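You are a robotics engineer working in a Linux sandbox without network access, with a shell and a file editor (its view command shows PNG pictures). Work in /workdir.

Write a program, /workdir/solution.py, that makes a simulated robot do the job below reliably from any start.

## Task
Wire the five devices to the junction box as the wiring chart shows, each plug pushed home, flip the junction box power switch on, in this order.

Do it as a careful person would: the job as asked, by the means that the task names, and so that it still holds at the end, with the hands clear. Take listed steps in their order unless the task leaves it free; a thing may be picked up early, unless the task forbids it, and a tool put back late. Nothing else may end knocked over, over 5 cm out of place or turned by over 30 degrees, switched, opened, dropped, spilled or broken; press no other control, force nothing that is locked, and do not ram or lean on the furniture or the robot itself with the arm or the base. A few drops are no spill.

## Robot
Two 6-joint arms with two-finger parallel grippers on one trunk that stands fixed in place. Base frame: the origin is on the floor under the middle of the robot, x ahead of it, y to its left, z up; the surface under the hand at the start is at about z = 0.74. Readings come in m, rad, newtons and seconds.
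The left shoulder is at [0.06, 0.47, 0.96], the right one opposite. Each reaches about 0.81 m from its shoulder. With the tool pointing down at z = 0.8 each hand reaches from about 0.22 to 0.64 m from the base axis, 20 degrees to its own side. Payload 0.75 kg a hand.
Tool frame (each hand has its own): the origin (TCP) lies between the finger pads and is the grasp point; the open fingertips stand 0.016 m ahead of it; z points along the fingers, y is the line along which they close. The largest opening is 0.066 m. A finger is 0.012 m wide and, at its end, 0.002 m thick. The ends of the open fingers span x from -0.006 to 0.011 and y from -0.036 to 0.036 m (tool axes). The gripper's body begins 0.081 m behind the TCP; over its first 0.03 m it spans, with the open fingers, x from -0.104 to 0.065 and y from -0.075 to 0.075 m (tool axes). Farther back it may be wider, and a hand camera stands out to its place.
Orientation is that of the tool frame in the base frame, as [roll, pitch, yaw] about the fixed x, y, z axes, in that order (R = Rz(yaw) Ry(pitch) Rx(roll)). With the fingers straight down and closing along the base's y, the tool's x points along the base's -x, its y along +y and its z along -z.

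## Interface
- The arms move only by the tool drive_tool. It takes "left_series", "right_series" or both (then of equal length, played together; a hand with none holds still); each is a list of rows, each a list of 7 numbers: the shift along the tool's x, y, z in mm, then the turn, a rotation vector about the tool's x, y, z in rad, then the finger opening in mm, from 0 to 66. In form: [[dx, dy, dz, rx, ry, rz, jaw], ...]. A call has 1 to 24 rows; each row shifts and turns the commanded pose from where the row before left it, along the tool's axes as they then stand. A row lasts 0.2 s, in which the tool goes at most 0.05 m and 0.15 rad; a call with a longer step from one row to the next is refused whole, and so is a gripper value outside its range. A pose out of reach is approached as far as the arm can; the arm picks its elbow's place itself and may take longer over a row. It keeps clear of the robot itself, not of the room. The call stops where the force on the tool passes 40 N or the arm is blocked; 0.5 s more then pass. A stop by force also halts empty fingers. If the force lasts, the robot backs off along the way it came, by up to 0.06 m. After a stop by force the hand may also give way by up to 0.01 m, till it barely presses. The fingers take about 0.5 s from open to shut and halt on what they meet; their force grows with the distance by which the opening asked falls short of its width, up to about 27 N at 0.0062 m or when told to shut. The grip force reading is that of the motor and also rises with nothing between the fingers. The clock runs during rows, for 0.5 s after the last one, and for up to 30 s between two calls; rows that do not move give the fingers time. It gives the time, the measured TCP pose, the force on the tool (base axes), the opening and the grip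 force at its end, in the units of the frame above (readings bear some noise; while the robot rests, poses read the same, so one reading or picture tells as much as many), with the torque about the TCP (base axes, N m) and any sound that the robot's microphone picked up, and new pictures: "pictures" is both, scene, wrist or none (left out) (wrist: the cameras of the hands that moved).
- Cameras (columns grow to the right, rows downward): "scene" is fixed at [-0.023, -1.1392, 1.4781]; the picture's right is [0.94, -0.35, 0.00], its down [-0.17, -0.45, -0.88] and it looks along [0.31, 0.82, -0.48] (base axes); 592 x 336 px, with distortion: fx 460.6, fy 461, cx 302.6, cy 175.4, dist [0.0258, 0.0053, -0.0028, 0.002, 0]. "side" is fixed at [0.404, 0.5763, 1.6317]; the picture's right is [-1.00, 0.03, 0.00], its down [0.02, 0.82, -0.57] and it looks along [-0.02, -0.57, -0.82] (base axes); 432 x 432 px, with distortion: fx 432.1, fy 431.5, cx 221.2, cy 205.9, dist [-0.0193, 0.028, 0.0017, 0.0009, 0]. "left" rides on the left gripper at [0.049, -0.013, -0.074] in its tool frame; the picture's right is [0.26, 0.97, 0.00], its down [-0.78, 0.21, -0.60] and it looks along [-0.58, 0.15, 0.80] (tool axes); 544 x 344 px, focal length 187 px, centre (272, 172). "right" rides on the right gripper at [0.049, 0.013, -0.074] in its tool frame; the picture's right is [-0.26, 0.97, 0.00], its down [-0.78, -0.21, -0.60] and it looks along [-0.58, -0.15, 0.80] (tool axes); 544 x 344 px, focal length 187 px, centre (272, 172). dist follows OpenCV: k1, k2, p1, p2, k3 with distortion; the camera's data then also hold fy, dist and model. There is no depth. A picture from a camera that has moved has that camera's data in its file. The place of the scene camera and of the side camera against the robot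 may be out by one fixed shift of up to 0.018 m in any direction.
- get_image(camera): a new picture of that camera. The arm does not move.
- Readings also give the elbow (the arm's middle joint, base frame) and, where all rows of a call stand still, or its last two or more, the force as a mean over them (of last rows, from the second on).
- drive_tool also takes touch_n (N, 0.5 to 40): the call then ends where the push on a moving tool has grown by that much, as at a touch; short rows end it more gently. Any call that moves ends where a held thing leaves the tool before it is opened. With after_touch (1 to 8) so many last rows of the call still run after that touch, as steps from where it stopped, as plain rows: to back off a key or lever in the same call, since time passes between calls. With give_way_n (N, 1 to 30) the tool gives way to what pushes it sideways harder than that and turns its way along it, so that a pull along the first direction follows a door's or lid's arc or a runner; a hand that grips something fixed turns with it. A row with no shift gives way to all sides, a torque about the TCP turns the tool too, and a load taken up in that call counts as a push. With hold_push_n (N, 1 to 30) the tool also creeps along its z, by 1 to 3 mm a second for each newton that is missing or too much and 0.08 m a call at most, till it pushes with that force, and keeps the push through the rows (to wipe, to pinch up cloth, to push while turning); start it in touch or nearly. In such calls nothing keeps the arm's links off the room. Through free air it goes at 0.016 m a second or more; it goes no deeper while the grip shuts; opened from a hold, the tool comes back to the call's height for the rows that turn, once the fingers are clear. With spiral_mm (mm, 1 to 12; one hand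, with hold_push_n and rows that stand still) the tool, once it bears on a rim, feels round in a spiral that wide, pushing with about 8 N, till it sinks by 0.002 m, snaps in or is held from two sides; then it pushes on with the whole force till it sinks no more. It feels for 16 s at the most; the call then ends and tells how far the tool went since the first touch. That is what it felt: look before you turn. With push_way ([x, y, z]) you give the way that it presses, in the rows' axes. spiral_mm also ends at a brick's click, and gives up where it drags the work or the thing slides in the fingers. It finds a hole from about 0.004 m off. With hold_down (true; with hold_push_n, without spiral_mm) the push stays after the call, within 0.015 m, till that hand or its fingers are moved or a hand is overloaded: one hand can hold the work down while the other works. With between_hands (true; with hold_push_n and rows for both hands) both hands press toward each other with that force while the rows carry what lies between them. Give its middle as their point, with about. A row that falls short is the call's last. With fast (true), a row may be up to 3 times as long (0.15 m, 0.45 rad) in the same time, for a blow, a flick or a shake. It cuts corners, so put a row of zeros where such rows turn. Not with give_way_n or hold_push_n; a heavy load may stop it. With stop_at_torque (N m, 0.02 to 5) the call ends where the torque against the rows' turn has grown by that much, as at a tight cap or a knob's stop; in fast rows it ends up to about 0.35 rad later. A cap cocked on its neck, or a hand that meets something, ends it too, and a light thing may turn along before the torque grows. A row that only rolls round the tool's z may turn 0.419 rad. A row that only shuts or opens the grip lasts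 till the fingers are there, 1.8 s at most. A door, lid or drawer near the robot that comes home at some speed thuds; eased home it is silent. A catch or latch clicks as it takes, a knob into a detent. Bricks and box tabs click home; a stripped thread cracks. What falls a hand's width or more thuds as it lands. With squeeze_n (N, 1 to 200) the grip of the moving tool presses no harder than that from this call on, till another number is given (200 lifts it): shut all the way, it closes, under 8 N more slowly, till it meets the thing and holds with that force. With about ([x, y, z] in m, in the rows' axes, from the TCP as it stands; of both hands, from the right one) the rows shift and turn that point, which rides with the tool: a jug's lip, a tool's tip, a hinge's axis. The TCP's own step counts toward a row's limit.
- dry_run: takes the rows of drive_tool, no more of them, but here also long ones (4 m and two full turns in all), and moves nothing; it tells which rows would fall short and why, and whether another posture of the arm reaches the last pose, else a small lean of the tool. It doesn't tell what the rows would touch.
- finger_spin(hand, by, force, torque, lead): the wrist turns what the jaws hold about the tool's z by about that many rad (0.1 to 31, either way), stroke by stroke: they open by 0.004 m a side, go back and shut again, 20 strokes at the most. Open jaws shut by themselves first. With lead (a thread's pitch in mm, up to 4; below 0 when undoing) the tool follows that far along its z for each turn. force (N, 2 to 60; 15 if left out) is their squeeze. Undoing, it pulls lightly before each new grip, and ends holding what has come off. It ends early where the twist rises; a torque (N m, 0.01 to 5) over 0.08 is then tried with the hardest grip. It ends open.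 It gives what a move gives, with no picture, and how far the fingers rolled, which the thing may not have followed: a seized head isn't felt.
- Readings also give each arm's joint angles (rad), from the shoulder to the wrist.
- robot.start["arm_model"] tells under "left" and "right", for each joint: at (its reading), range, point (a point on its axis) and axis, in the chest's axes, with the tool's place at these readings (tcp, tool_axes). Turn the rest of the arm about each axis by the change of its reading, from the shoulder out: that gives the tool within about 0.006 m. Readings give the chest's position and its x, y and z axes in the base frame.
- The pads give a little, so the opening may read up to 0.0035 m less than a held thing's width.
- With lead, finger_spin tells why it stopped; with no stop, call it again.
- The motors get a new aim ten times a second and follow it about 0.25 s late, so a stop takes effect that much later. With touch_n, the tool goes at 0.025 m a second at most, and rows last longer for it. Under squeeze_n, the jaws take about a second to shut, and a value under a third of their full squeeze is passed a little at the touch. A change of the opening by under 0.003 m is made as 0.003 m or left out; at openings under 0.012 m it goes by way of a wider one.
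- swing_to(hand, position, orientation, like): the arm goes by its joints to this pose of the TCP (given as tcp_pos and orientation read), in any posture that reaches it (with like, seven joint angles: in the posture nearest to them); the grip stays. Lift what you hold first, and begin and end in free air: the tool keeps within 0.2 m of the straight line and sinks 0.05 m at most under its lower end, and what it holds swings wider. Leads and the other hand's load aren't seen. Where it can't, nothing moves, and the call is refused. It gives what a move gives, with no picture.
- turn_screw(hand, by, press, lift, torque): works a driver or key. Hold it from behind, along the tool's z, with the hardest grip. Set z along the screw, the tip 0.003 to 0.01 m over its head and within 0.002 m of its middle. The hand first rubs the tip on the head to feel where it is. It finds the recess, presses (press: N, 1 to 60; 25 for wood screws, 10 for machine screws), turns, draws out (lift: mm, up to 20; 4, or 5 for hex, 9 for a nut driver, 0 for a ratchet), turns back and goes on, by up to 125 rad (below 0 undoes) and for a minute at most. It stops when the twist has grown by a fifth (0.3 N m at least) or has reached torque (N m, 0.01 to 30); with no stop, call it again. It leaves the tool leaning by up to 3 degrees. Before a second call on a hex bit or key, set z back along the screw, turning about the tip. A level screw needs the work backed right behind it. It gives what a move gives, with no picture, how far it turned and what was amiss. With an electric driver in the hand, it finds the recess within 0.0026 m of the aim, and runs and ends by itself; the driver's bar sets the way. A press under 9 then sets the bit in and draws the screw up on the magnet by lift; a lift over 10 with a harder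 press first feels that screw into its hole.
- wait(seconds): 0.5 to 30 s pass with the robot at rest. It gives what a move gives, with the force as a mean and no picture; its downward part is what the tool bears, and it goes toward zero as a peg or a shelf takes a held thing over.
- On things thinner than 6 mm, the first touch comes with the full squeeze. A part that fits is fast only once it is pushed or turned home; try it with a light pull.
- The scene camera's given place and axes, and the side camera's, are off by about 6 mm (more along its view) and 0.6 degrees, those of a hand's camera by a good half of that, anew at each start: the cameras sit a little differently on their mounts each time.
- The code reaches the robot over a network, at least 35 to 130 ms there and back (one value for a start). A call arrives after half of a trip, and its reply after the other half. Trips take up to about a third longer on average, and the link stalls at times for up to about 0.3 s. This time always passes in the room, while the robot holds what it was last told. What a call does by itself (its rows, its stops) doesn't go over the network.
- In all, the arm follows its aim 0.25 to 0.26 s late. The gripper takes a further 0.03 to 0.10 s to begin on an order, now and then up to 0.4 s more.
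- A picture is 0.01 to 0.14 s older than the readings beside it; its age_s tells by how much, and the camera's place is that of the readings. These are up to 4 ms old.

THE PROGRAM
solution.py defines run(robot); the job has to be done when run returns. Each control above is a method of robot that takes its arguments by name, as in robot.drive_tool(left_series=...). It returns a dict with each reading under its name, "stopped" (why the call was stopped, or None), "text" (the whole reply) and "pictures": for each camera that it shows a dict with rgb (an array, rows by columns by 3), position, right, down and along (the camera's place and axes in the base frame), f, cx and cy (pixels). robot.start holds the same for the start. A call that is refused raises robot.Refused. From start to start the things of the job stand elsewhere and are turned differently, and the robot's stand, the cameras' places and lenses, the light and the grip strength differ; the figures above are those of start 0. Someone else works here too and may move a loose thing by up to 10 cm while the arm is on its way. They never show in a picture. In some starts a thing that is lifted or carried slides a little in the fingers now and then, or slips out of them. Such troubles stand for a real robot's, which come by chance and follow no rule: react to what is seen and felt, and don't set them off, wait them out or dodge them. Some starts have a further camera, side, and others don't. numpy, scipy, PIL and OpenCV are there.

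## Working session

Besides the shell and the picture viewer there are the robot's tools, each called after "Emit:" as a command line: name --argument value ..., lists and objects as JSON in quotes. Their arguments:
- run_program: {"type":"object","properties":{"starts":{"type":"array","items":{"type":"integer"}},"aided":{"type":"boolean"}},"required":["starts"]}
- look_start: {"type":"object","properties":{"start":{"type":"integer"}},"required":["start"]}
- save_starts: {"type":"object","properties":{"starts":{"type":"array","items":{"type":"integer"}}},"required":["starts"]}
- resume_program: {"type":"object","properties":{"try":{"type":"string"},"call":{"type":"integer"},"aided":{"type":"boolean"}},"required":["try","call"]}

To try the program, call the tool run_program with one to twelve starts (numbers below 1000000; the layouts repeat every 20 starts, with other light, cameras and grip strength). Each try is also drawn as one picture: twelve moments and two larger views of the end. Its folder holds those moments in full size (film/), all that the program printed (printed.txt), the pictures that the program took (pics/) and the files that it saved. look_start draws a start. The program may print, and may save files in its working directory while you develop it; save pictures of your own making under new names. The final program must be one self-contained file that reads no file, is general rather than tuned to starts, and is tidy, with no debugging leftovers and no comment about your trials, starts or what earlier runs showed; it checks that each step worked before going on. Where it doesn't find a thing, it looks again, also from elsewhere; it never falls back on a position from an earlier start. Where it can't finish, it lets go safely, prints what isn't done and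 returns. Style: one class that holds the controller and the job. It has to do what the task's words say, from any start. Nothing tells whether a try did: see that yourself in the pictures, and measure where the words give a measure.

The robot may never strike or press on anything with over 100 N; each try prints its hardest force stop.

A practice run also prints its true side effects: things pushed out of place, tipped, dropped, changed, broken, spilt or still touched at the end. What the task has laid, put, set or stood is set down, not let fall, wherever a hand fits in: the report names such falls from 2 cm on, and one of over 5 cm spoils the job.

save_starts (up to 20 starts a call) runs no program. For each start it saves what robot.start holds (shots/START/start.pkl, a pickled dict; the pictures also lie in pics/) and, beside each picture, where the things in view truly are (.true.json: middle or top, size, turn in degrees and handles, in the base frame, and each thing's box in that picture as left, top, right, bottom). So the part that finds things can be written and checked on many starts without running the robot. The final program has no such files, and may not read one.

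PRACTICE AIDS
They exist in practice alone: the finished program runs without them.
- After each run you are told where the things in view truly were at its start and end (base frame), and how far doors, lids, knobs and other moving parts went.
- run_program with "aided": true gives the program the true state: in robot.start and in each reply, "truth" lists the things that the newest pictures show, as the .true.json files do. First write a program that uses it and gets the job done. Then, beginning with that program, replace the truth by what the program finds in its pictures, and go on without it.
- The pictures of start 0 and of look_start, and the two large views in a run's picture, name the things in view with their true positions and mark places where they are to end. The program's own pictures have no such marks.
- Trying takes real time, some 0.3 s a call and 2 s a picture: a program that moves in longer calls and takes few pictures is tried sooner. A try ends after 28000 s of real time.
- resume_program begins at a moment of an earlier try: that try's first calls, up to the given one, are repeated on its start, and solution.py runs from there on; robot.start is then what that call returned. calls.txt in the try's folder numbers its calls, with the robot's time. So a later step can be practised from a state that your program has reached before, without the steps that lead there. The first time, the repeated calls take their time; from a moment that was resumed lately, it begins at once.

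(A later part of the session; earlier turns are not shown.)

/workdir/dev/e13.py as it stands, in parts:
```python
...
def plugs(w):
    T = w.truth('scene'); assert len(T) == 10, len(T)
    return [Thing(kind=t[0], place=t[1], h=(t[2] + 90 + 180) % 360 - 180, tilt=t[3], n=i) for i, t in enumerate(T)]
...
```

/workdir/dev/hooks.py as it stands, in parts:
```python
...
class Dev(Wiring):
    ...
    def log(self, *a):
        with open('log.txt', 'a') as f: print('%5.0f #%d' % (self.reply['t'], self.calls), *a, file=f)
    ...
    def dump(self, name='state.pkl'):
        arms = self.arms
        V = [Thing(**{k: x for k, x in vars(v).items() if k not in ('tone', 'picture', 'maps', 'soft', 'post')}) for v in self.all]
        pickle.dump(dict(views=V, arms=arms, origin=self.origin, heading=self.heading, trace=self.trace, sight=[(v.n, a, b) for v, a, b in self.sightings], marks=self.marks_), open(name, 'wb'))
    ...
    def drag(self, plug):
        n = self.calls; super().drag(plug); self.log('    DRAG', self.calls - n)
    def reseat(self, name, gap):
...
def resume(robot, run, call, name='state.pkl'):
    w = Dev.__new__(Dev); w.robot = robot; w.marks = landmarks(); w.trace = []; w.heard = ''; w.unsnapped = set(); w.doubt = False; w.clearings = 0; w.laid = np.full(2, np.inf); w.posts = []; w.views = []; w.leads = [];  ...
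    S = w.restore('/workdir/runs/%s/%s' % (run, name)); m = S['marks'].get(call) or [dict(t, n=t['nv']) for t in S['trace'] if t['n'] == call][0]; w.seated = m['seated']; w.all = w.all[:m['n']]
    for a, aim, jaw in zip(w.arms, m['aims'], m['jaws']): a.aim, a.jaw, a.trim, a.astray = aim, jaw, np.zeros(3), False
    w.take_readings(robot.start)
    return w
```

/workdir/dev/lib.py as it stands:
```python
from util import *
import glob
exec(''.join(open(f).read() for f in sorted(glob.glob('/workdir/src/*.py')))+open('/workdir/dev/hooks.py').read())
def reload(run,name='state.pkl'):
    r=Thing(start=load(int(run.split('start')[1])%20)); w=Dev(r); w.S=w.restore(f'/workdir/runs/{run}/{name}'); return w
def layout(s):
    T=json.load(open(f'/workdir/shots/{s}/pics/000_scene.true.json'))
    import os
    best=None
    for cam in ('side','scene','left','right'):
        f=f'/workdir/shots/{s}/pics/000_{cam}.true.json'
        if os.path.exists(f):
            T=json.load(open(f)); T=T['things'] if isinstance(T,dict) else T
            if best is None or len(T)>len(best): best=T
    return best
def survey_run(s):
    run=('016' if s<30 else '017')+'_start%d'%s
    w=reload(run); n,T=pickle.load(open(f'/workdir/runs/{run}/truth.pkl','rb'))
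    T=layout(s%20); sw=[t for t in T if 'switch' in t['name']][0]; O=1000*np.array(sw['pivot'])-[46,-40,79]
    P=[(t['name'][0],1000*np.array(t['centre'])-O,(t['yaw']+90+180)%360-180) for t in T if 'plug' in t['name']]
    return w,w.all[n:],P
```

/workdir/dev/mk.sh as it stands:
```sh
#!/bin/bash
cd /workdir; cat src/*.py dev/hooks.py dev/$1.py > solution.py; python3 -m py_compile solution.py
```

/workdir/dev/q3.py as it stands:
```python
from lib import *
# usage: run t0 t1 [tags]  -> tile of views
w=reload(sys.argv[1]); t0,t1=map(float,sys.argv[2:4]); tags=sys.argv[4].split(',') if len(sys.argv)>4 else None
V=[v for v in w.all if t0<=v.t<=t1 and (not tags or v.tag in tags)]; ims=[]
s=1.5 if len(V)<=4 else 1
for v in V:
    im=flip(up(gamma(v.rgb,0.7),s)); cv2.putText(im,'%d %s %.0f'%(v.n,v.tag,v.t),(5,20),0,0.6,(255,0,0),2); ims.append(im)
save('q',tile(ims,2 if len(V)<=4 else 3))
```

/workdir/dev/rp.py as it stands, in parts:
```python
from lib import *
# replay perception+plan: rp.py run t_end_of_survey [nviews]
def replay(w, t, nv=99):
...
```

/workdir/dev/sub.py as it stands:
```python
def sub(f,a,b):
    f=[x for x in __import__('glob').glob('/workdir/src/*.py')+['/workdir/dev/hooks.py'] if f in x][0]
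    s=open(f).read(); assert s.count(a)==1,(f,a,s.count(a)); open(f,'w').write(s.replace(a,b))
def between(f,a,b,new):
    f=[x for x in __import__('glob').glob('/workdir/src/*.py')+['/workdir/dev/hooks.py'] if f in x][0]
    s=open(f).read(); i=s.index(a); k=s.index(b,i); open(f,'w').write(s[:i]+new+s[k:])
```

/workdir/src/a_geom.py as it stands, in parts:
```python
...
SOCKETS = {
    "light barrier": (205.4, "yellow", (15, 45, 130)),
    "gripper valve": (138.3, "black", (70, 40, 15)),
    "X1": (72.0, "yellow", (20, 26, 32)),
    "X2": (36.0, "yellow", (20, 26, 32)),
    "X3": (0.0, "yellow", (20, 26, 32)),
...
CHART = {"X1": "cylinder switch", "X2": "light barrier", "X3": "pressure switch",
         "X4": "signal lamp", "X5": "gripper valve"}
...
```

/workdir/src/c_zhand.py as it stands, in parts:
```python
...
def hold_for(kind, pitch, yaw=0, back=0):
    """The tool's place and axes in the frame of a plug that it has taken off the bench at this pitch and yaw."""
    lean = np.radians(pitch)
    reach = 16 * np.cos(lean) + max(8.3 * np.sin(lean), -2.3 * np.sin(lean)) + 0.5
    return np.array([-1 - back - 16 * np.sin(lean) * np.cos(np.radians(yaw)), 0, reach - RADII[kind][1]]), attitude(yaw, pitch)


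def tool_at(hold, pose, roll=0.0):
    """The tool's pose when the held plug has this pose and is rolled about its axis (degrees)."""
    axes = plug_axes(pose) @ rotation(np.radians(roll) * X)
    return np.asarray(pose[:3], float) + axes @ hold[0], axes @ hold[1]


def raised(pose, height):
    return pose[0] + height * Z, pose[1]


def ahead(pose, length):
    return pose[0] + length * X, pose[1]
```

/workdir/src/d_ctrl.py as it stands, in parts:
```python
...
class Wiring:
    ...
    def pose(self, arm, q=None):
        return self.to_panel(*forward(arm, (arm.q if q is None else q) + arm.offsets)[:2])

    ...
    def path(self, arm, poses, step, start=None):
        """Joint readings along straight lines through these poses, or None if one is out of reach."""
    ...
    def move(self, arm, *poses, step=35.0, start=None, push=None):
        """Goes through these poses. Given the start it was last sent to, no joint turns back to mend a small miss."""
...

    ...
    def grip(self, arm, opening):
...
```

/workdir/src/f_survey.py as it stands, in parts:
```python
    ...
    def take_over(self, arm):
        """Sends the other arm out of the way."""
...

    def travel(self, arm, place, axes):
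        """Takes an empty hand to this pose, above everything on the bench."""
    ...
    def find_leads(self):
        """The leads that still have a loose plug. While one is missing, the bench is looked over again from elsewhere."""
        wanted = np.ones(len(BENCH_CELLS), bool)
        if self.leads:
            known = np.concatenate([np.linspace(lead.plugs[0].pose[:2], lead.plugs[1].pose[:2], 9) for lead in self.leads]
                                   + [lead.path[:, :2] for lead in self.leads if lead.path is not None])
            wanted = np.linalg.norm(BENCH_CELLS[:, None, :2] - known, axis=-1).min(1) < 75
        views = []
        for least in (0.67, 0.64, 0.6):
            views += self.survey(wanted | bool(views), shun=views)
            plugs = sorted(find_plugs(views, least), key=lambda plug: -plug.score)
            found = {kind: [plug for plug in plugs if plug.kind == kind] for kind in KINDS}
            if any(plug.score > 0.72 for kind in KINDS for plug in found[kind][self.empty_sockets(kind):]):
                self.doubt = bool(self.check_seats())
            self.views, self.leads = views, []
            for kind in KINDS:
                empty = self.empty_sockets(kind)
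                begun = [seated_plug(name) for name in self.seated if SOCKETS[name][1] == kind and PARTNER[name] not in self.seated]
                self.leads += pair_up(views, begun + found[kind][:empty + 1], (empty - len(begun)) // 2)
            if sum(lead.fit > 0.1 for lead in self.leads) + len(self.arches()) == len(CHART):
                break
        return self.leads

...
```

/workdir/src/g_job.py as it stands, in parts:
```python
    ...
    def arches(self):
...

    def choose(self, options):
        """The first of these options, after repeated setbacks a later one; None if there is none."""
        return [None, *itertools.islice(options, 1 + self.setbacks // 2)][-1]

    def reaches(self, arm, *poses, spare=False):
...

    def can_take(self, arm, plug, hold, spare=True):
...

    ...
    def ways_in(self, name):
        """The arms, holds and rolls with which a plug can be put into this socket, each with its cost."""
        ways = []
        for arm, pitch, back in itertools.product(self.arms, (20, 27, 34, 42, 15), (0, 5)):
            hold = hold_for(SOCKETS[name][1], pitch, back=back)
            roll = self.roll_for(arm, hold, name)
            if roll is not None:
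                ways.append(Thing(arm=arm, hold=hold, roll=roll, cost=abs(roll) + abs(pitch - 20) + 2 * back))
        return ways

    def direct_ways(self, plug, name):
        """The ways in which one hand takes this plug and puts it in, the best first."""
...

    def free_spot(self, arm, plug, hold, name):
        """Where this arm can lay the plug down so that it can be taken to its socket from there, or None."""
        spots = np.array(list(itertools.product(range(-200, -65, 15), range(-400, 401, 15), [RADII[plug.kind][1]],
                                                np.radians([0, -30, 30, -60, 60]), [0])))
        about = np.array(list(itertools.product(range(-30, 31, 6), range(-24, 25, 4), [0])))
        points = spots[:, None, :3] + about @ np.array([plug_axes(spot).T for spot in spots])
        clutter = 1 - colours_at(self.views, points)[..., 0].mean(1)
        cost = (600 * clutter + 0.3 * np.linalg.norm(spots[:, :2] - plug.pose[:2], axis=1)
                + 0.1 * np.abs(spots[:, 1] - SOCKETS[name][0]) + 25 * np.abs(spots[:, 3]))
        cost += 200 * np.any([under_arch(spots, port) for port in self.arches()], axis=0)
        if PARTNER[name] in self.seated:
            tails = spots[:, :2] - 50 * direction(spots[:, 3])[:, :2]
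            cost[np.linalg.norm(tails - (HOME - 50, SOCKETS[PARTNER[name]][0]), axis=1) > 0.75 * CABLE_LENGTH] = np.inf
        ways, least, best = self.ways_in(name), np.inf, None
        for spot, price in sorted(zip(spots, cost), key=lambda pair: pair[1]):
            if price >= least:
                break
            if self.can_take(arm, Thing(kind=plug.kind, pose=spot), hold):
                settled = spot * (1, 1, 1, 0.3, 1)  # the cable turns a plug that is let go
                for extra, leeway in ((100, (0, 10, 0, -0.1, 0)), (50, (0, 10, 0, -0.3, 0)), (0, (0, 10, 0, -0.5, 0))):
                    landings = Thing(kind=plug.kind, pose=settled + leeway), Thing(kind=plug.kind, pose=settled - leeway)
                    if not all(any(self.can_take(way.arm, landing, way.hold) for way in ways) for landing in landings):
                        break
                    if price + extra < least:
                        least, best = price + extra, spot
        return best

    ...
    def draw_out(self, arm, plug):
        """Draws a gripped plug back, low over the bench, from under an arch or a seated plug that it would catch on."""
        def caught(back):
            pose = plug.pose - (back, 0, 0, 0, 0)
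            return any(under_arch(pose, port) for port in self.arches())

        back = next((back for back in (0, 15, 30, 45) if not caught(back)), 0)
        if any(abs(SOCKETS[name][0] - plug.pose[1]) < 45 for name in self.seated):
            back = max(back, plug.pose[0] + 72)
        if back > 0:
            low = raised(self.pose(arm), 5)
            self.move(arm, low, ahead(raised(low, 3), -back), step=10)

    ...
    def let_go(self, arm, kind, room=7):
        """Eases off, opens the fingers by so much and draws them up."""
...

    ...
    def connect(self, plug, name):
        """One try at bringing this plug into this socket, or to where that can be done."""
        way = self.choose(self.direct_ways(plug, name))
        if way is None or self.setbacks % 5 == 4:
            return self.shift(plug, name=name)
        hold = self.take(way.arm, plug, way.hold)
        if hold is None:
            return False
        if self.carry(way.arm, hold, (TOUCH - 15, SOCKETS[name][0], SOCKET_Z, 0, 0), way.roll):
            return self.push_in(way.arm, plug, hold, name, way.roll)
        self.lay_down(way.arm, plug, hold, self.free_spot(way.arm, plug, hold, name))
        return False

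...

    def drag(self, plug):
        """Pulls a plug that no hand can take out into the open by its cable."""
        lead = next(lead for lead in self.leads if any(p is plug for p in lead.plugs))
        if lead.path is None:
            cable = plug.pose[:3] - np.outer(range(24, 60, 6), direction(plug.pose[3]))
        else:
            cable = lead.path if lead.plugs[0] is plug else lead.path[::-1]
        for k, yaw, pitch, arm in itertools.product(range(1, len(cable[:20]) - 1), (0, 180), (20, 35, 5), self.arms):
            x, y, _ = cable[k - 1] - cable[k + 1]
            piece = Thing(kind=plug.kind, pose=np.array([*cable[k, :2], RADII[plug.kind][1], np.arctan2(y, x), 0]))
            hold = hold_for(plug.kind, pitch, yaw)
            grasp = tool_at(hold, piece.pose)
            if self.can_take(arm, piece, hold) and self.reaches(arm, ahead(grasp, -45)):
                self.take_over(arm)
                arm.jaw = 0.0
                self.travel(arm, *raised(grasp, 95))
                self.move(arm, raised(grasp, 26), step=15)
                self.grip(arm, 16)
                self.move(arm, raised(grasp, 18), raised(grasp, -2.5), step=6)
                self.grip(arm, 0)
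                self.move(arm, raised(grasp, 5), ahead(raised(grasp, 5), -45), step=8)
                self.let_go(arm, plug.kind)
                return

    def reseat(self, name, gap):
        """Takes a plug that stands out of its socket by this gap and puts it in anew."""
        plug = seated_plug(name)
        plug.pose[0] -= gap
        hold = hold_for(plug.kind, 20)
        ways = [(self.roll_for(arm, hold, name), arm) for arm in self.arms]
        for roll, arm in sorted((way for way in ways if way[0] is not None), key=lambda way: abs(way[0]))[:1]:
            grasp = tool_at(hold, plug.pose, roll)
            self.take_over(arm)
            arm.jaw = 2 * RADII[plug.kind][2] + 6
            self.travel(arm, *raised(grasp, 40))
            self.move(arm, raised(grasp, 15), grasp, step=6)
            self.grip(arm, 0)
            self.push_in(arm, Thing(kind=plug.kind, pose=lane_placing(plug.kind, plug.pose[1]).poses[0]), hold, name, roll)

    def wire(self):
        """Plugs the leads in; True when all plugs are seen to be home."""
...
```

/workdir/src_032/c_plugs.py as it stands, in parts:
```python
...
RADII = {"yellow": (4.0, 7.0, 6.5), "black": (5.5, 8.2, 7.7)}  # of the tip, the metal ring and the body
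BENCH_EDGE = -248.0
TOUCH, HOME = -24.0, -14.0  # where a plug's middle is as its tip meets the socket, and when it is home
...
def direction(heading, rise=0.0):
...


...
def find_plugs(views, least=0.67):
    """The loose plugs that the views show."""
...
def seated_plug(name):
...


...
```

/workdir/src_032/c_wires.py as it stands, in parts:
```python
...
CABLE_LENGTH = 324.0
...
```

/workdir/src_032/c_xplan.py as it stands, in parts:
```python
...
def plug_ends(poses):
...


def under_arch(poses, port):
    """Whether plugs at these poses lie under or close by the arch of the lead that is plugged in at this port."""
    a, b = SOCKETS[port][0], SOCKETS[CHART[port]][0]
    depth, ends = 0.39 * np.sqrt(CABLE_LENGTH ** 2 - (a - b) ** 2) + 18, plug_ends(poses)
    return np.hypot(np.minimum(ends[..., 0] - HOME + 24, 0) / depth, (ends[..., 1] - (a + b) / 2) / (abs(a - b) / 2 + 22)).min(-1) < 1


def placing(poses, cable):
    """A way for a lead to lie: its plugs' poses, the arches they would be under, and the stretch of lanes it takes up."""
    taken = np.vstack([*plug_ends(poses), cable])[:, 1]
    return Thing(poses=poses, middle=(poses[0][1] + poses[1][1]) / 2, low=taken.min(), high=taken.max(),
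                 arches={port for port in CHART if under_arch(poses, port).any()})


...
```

View /workdir/v/rp.png

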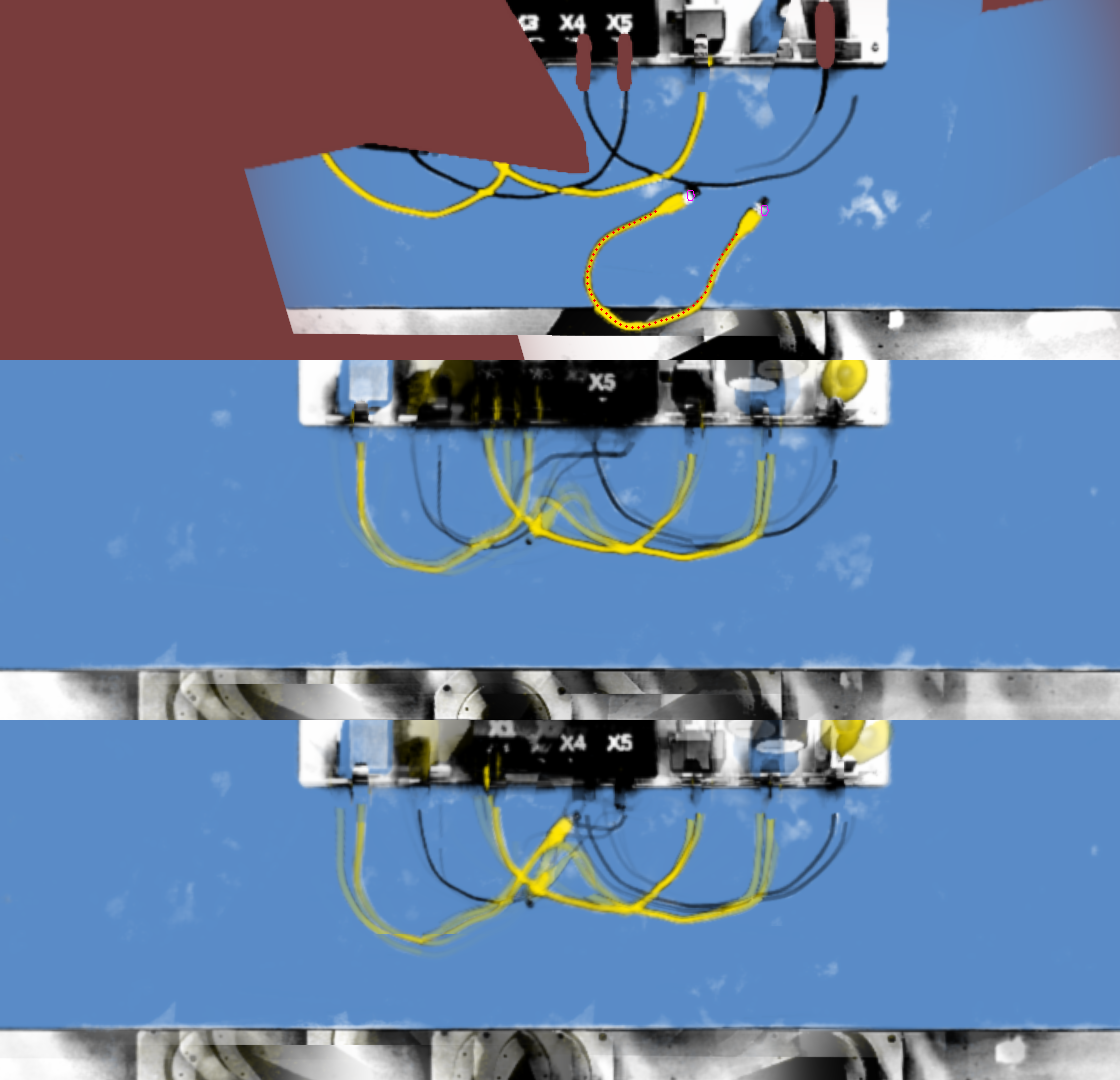

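```bash
cd /workdir/dev; cat ../src/c_wires.py; python3 - <<'E'
from sub import *
between('c_xplan','def under_arch(','def placing(','''def under_arch(points, port, margin=18):
    """Whether these points lie under or close by the arch of the lead that is plugged in at this port."""
    a, b = SOCKETS[port][0], SOCKETS[CHART[port]][0]
    depth, width = 0.39 * np.sqrt(CABLE_LENGTH ** 2 - (a - b) ** 2) + margin, abs(a - b) / 2 + 4 + margin
    return np.hypot(np.minimum(points[..., 0] - HOME + 24, 0) / depth, (points[..., 1] - (a + b) / 2) / width) < 1


''')
sub('c_xplan','under_arch(poses, port).any()','under_arch(plug_ends(poses), port).any()')
sub('g_job','''    def choose(self''','''    def covered(self, points, margin=18):
        """Whether these points lie under an arch."""
        return np.any([np.zeros(points.shape[:-1]), *(under_arch(points, port, margin) for port in self.arches())], axis=0)

    def choose(self''')
sub('g_job','''        for arm, pitch, back in itertools.product(self.arms, (20, 27, 34, 42, 15), (0, 5)):
''','''        for arm, (pitch, back) in itertools.product(self.arms, [*itertools.product((20, 27, 34, 42, 15), (0, 5)), (10, 5)]):
''')
sub('g_job','''        cost += 200 * np.any([under_arch(spots, port) for port in self.arches()], axis=0)
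''','''        cost += 200 * self.covered(plug_ends(spots)).any(1) + 60 * self.covered(spots, 70)
''')
between('g_job','        def caught(back):','        if any(abs(SOCKETS[name][0] - plug.pose[1]) < 45','''        back = next((back for back in (0, 15, 30, 45) if not self.covered(plug_ends(plug.pose) - back * X).any()), 0)
''')
sub('g_job','''        way = self.choose(self.direct_ways(plug, name))
''','''        if plug.pose[2] < 15 and self.covered(plug.pose) and self.setbacks % 5 < 2 and self.drag(plug):
            return False
        way = self.choose(self.direct_ways(plug, name))
''')
between('g_job','    def drag(','    def reseat(','''    def drag(self, plug):
        """Pulls a plug out into the open by its cable; False if no hand gets at that."""
        lead = next(lead for lead in self.leads if any(p is plug for p in lead.plugs))
        if lead.path is None:
            cable = plug.pose[:3] - np.outer(range(24, 60, 6), direction(plug.pose[3]))
        else:
            cable = lead.path if lead.plugs[0] is plug else lead.path[::-1]
        stations = sorted(range(1, len(cable[:24]) - 1), key=lambda k: self.covered(cable[k], 30))
        for k, length, yaw, pitch, arm in itertools.product(stations, (60, 45), (0, 180), (20, 35, 5, -10), self.arms):
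            x, y, _ = cable[k - 1] - cable[k + 1]
            piece = Thing(kind=plug.kind, pose=np.array([*cable[k, :2], RADII[plug.kind][1], np.arctan2(y, x), 0]))
            hold = hold_for(plug.kind, pitch, yaw)
            grasp = tool_at(hold, piece.pose)
            if cable[k, 0] - length > BENCH_EDGE + 10 and self.can_take(arm, piece, hold) and self.reaches(arm, ahead(grasp, -length)):
                self.take_over(arm)
                arm.jaw = 0.0
                self.travel(arm, *raised(grasp, 95))
                self.move(arm, raised(grasp, 26), step=15)
                self.grip(arm, 16)
                self.move(arm, raised(grasp, 18), raised(grasp, -2.5), step=6)
                self.grip(arm, 0)
                self.move(arm, raised(grasp, 5), ahead(raised(grasp, 5), -length), step=8)
                self.let_go(arm, plug.kind)
                return True
        return False

''')
sub('f_survey','''            plugs = sorted(find_plugs(views, least), key=lambda plug: -plug.score)
''','''            plugs = [plug for plug in sorted(find_plugs(views, least), key=lambda plug: -plug.score)
                     if all(np.linalg.norm(plug.pose[:3] - seated_plug(name).pose[:3]) > 33 for name in self.seated)]
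''')
sub('hooks',"n = self.calls; super().drag(plug); self.log('    DRAG', self.calls - n)","n = self.calls; ok = super().drag(plug); self.log('    DRAG', self.calls - n, ok); return ok")
E
cat > e42.py <<'E'
def run(robot):
    w = resume(robot, '037_start80', 502); t0 = time.time()
    try: print(w.wire())
    except Exception: w.log(traceback.format_exc()); print('EXCEPTION')
    w.dump(); print(open('log.txt').read()[:2500])
E
./mk.sh e42; python3 -c "
from lib import *
print([k for k in reload('037_start80').S['marks'] if 490<k<530])"
```

```text
# ---------------------------------------------------------------- cables

CABLE_LENGTH = 324.0
CABLE_STEP = 6.0


def colours_at(views, points):
    """The colour maps at these points, mostly from the view that looks straight down on them; 0 where unseen."""
    total = 0.0
    for view in views:
        steep = np.maximum(unit(view.place - points)[..., 2:], 0)
        total = total + sample(view.soft, project(view, points)) * steep ** 16
    return total / (total.sum(-1, keepdims=True) + 1e-4)


def crowded(views, plug):
    """Whether something lies so close beside the plug that fingers opened wide would take it along."""
    beside = np.array([[(s, side * (RADII[plug.kind][2] + u), 0) for s in range(-14, 7, 4) for u in (2, 3.5, 5)] for side in (-1, 1)])
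    points = (plug.pose[:3] + beside @ plug_axes(plug.pose).T) * (1, 1, 0) + 2.5 * Z
    return colours_at(views, points)[..., 0].mean(1).min() < 0.6


def trace_cable(views, plug, other):
    """The cable's likeliest path from one plug to the other, and how well it fits the views."""
    tail, end = (p.pose[:3] - 24 * direction(*p.pose[3:]) for p in (plug, other))
    turns = np.array([-0.36, -0.24, -0.15, -0.07, 0, 0.07, 0.15, 0.24, 0.36])
    paths, headings, scores = tail[None, None], np.array([plug.pose[3] + np.pi]), np.zeros(1)
    best = 0.0, None
    for count in range(1, int(CABLE_LENGTH / CABLE_STEP) + 2):
        left = CABLE_LENGTH - count * CABLE_STEP
        headings = headings[:, None] + turns
        points = paths[:, -1:] + CABLE_STEP * direction(headings)
        points[..., 2] = 2.5 + (tail[2] - 2.5) * (1 + np.cos(np.pi * min(count * CABLE_STEP / 230, 1))) / 2
        seen = colours_at(views, points)
        if plug.kind == "black":
            seen *= on_bench(points)[..., None]
        gain = seen[..., 1 + KINDS.index(plug.kind)] + 0.55 * (1 - seen.sum(-1)) - 3 * turns ** 2
        scores, points, headings = (scores[:, None] + gain).ravel(), points.reshape(-1, 3), headings.ravel()
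        lead = np.clip(left / 3, 0, 35)
        span = np.linalg.norm((points + lead * (direction(headings) + direction(other.pose[3])) - end)[:, :2], axis=1)
        short = np.maximum(span + 2 * lead - max(left, 0) - 2, 0)
        if short.min() > 15:
            break
        order = np.argsort(0.25 * short - scores)
        cells = (np.c_[points[:, :2] / 3, headings / 0.18].round() @ (1e6, 1e3, 1))[order]
        keep = order[np.sort(np.unique(cells, return_index=True)[1])[:450]]
        paths = np.concatenate([paths[keep // len(turns)], points[keep, None]], 1)
        headings, scores = headings[keep], scores[keep]
        if left < 20:
            fits = scores / count - 0.01 * span[keep] - 0.2 * (1 - np.cos(headings - other.pose[3]))
            best = max(best, (fits.max(), paths[fits.argmax()]), key=lambda b: b[0])
    return best


def pair_up(views, plugs, free):
    """Joins plugs of one kind into the leads that fit the views best, at most so many of them wholly loose.

    A lead's seated or right plug is its first.
    """
    plugs, leads = sorted(plugs, key=lambda plug: (not plug.socket, plug.pose[1])), {}
    for (i, first), (k, second) in itertools.combinations(enumerate(plugs), 2):
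        if not second.socket and np.linalg.norm(first.pose[:2] - second.pose[:2]) < CABLE_LENGTH + 48:
            fit, path = trace_cable(views, first, second)
            leads[i, k] = Thing(kind=first.kind, plugs=[first, second], fit=fit, path=path)
    choices = [[leads[ends] for ends in chosen] for size in range(4) for chosen in itertools.combinations(leads, size)
               if len(set(sum(chosen, ()))) == 2 * size and sum(not plugs[i].socket for i, _ in chosen) <= free]
    return max(choices, key=lambda chosen: sum(lead.fit + sum(plug.score for plug in lead.plugs) for lead in chosen))


def lies_on(views, upper, lower):
    """Whether the first lead's cable crosses over the second's. Of two alike, the nearer one is taken to be on top."""
    if upper is lower or upper.path is None or lower.path is None:
        return False
    yellow, black = (np.linspace(lead.path[:-1], lead.path[1:], 6, False, axis=1).reshape(-1, 3)
                     for lead in sorted((upper, lower), key=lambda lead: KINDS.index(lead.kind)))
    apart = np.linalg.norm(yellow[:, None, :2] - black[None, :, :2], axis=-1).min(1)
    if apart.min() > 2.5:
        return False
    if upper.kind == lower.kind:
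        return upper.path[:, 0].mean() < lower.path[:, 0].mean()
    stretch = np.abs(np.arange(len(apart)) - apart.argmin()) < 24
    across = unit(np.cross(np.gradient(yellow, axis=0), Z))
    points = (yellow[:, None] + np.arange(-6, 6.1)[:, None] * across[:, None])[stretch]
    view = max(views, key=lambda v: sample(v.maps, project(v, points)).sum(-1).min() * unit(v.place - points[0, 0])[2])
    rgb = sample(view.rgb, project(view, points)).astype(float)
    amount = np.maximum(rgb[..., :2].mean(-1) - rgb[..., 2], 0).sum(1)
    return (amount.min() > 0.6 * np.percentile(amount, 75)) == (upper.kind == "yellow")
[503, 517]
```

```bash
cd /workdir/dev; sed -i "s/, 502)/, 503)/" e42.py; ./mk.sh e42; sed -n '501,505p' ../runs/037_start80/calls.txt
```

```text
501 673.0 s drive_tool
502 674.1 s drive_tool
503 675.4 s drive_tool
504 677.6 s drive_tool
505 677.6 s get_image
```

Emit:
resume_program --try "037_start80" --call 503 --aided true

```text
start 80: the program ran to its end; ended at 761 s after 65 calls; force stops 0; side effects: none; picture: runs/038_start80/film.png
truly, at the start (base frame, m): yellow lead middle [0.315, 0.275, 0.743]; yellow plug middle [0.381, 0.366, 0.747], turned -67.0 degrees; yellow plug middle [0.426, 0.26, 0.747], turned -67.0 degrees; black lead middle [0.304, -0.065, 0.745]; black plug middle [0.415, -0.05, 0.748], turned -113.0 degrees; black plug middle [0.375, -0.151, 0.748], turned -110.0 degrees; yellow lead middle [0.304, -0.424, 0.743]; yellow plug middle [0.399, -0.363, 0.747], turned -88.0 degrees; yellow plug middle [0.402, -0.479, 0.747], turned -88.0 degrees; black lead middle [0.239, 0.057, 0.744]; black plug middle [0.348, 0.089, 0.748], turned -106.0 degrees; black plug middle [0.317, -0.026, 0.749], turned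 -105.0 degrees; yellow lead middle [0.297, -0.05, 0.743]; yellow plug middle [0.382, 0.02, 0.747], turned -83.0 degrees; yellow plug middle [0.404, -0.095, 0.747], turned -84.0 degrees; junction box power switch middle [0.516, -0.09, 0.819], turned to -7.0 degrees (shut -7.0, open 7.0)
truly, at the end (base frame, m): yellow lead middle [0.365, 0.07, 0.771]; yellow plug middle [0.456, 0.155, 0.786], turned -90.0 degrees; yellow plug middle [0.456, -0.014, 0.785], turned -90.0 degrees; black lead middle [0.376, -0.203, 0.772]; black plug middle [0.456, -0.086, 0.786], turned -89.0 degrees; black plug middle [0.455, -0.32, 0.786], turned -91.0 degrees; yellow lead middle [0.37, -0.152, 0.775]; yellow plug middle [0.456, -0.05, 0.786], turned -90.0 degrees; yellow plug middle [0.456, -0.255, 0.786], turned -90.0 degrees; black lead middle [0.371, -0.018, 0.771]; black plug middle [0.456, 0.088, 0.786], turned -90.0 degrees; black plug middle [0.456, -0.122, 0.786], turned -91.0 degrees; yellow lead middle [0.372, -0.083, 0.768]; yellow plug middle [0.456, 0.022, 0.786], turned -90.0 degrees; yellow plug middle [0.456, -0.188, 0.786], turned -90.0 degrees; junction box power switch middle [0.516, -0.09, 0.819], turned to -7.0 degrees (shut -7.0, open 7.0)
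truly, parts that move: junction box power switch turns from -7 (shut) to 7 (open) degrees: -7 at the start, -7 to -7 on the way, -7 at the end
True
  690 #516 survey 6 views ['y pressure switch (-100,-105,7 h12 r0) 0.82'] min 0.75
  690 #516 CONNECT X3 (-100,-105,7 h12 r0)
  708 #526     DRAG 10 True
  708 #526    FAILED X3
  712 #530 survey 2 views ['y pressure switch (-167,-84,7 h46 r0) 0.90'] min 0.89
  712 #530 CONNECT X3 (-167,-84,7 h46 r0)
  722 #537     take right 15  [-4.8  0.  10.5] tcp [-169.8  -88.2   17.5] gap 12.0 F [-2.9 -5.1  8.2]
  722 #538     taken (-166,-85,7 h47 r0) in hand [-2.1 -0.6 11.4] gap 12.0
  731 #544     before (-26,1,46 h1 r0) in hand [-3.8  1.3 11.9] gap 12.0
  741 #554     push n4 t-0.1 4:1.6 8:2.4/-1 13:3.4/-1 18:3.8 22:5.4 26:8.7/1 16:8.9 SNAP
  760 #568 seats 4 views; lost set() proud {}
```

```bash
cd /workdir/dev; awk '$1>=470 && $1<=620' ../runs/037_start78/log.txt | cut -c1-190 | tr -s ' '; awk '$1>=325 && $1<=380' ../runs/037_start79/log.txt | cut -c1-150 | tr -s ' '; python3 q3.py 037_start78 487 560 take
```

```text
 472 #351 push n2 t1.2 4:2.9 8:3.9 13:4.3 18:5.3 22:5.8/-1 26:9.3 16:9.6 SNAP
 487 #363 survey 4 views ['y (-107,328,11 h-33 r-0) (-126,348,7 h33 r0) 0.78', 'b (-182,207,8 h-71 r0) (-97,450,8 h4 r0) 0.76'] min 0.75
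 487 #363 CONNECT X2 (-107,328,11 h-33 r-0)
 487 #363 STAGE (-107,328,11 h-33 r-0)
 509 #373 take left 0 None tcp [-104.8 325.1 73.4] gap 20.6 F [ 0.1 0.4 -1.8]
 509 #373 FAILED shift
 509 #373 FAILED X2
 513 #377 survey 2 views ['y (-108,327,7 h-33 r0) (-126,348,7 h33 r0) 0.78', 'b (-182,207,8 h-72 r0) (-98,450,8 h4 r0) 0.75'] min 0.76
 513 #377 CONNECT X2 (-108,327,7 h-33 r0)
 513 #377 STAGE (-108,327,7 h-33 r0)
 533 #387 take left 0 None tcp [-106.7 326. 73.4] gap 20.6 F [-0.2 1.3 -1. ]
 533 #387 FAILED shift
 533 #387 FAILED X2
 537 #391 survey 2 views ['y (-109,327,10 h-34 r-0) (-126,348,7 h31 r0) 0.78', 'b (-181,207,8 h-71 r0) (-97,449,8 h4 r0) 0.75'] min 0.75
 537 #391 CONNECT X5 (-181,207,8 h-71 r0)
 537 #391 STAGE (-181,207,8 h-71 r0)
 551 #398 take left -12 [3.6 0. 9.4] tcp [-181.2 203.5 17.6] gap 14.9 F [-5.5 5.8 16.3]
 551 #398 LAY (-185,110,8 h0 r0)
 584 #423 survey 8 views ['y (-130,344,7 h72 r0) (-105,344,17 h11 r15) 0.82', 'b (-180,109,8 h-33 r0) (-145,361,8 h34 r0) 0.57'] min 0.67
 584 #423 CONNECT X5 (-180,109,8 h-33 r0)
 598 #430 take left 15 [-3.9 0. 11.1] tcp [-185.3 108.3 19.3] gap 14.9 F [-4.8 5.9 12.6]
 616 #444 push n4 t0.2 4:2.4 8:4.0 13:5.2 18:7.4 22:10.0 16:9.9 SNAP
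 329 #226 survey 11 views ['y (-98,-410,7 h-1 r0) (-98,-308,7 h-1 r0) 0.61', 'y (-61,-58,7 h-1 r0) (-59,59,7 h-0 r0) 0.62', 'y (-99,432,7 h3 r0) (-99
 329 #226 CLEAR (-67,-43,8 h3 r0)
 346 #234 !! let_go stopped in row 2 (left hand): the held thing left the tool; the commanded pose is now the measured one 
 349 #236 take left 20 None tcp [-66.5 -56.6 89.4] gap 22.0 F [-0.4 0.3 -1.8]
 349 #236 FAILED shift
```

View /workdir/v/q.png

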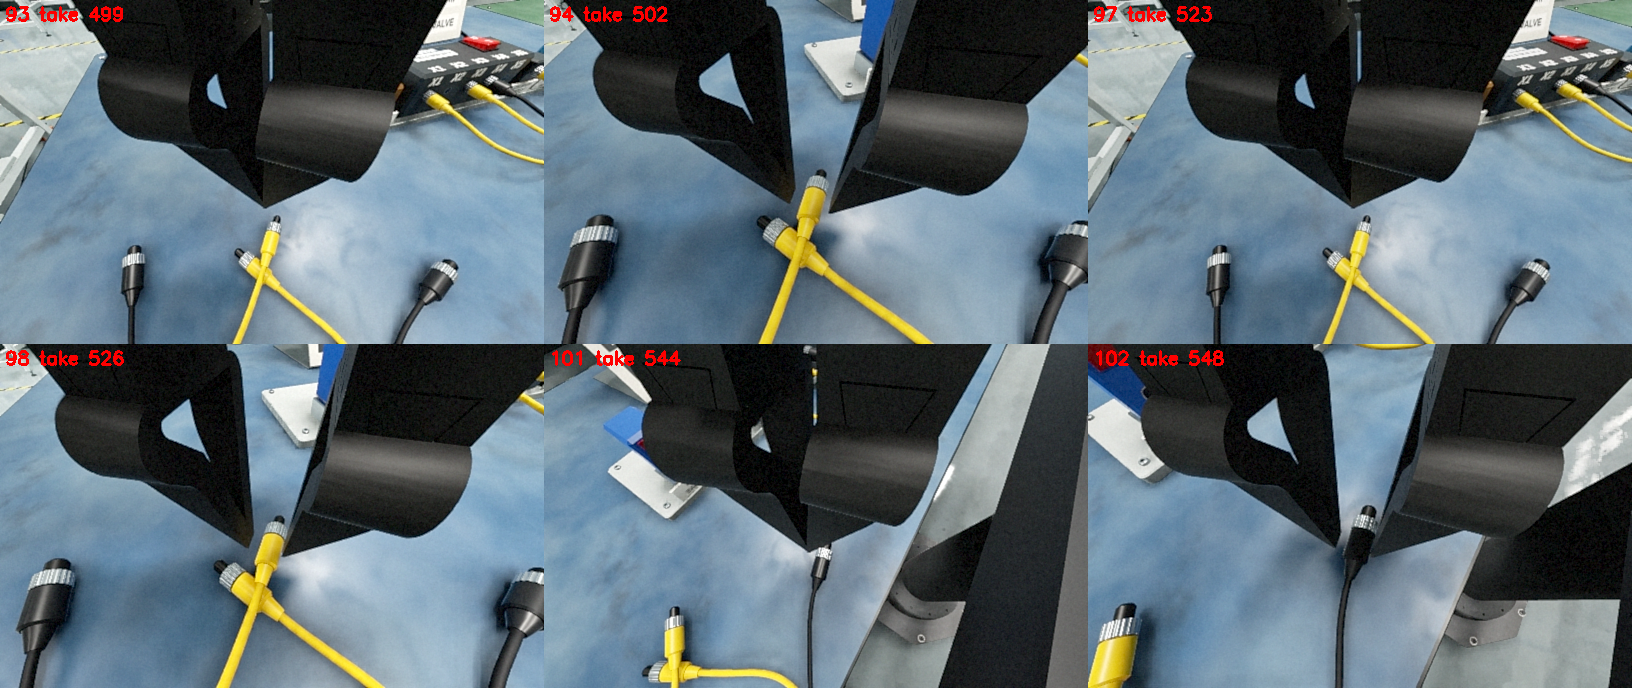

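```bash
cd /workdir/dev; ./mk.sh e15; rm -rf ../src_039; cp -r ../src ../src_039
```

```text
(no output)
```

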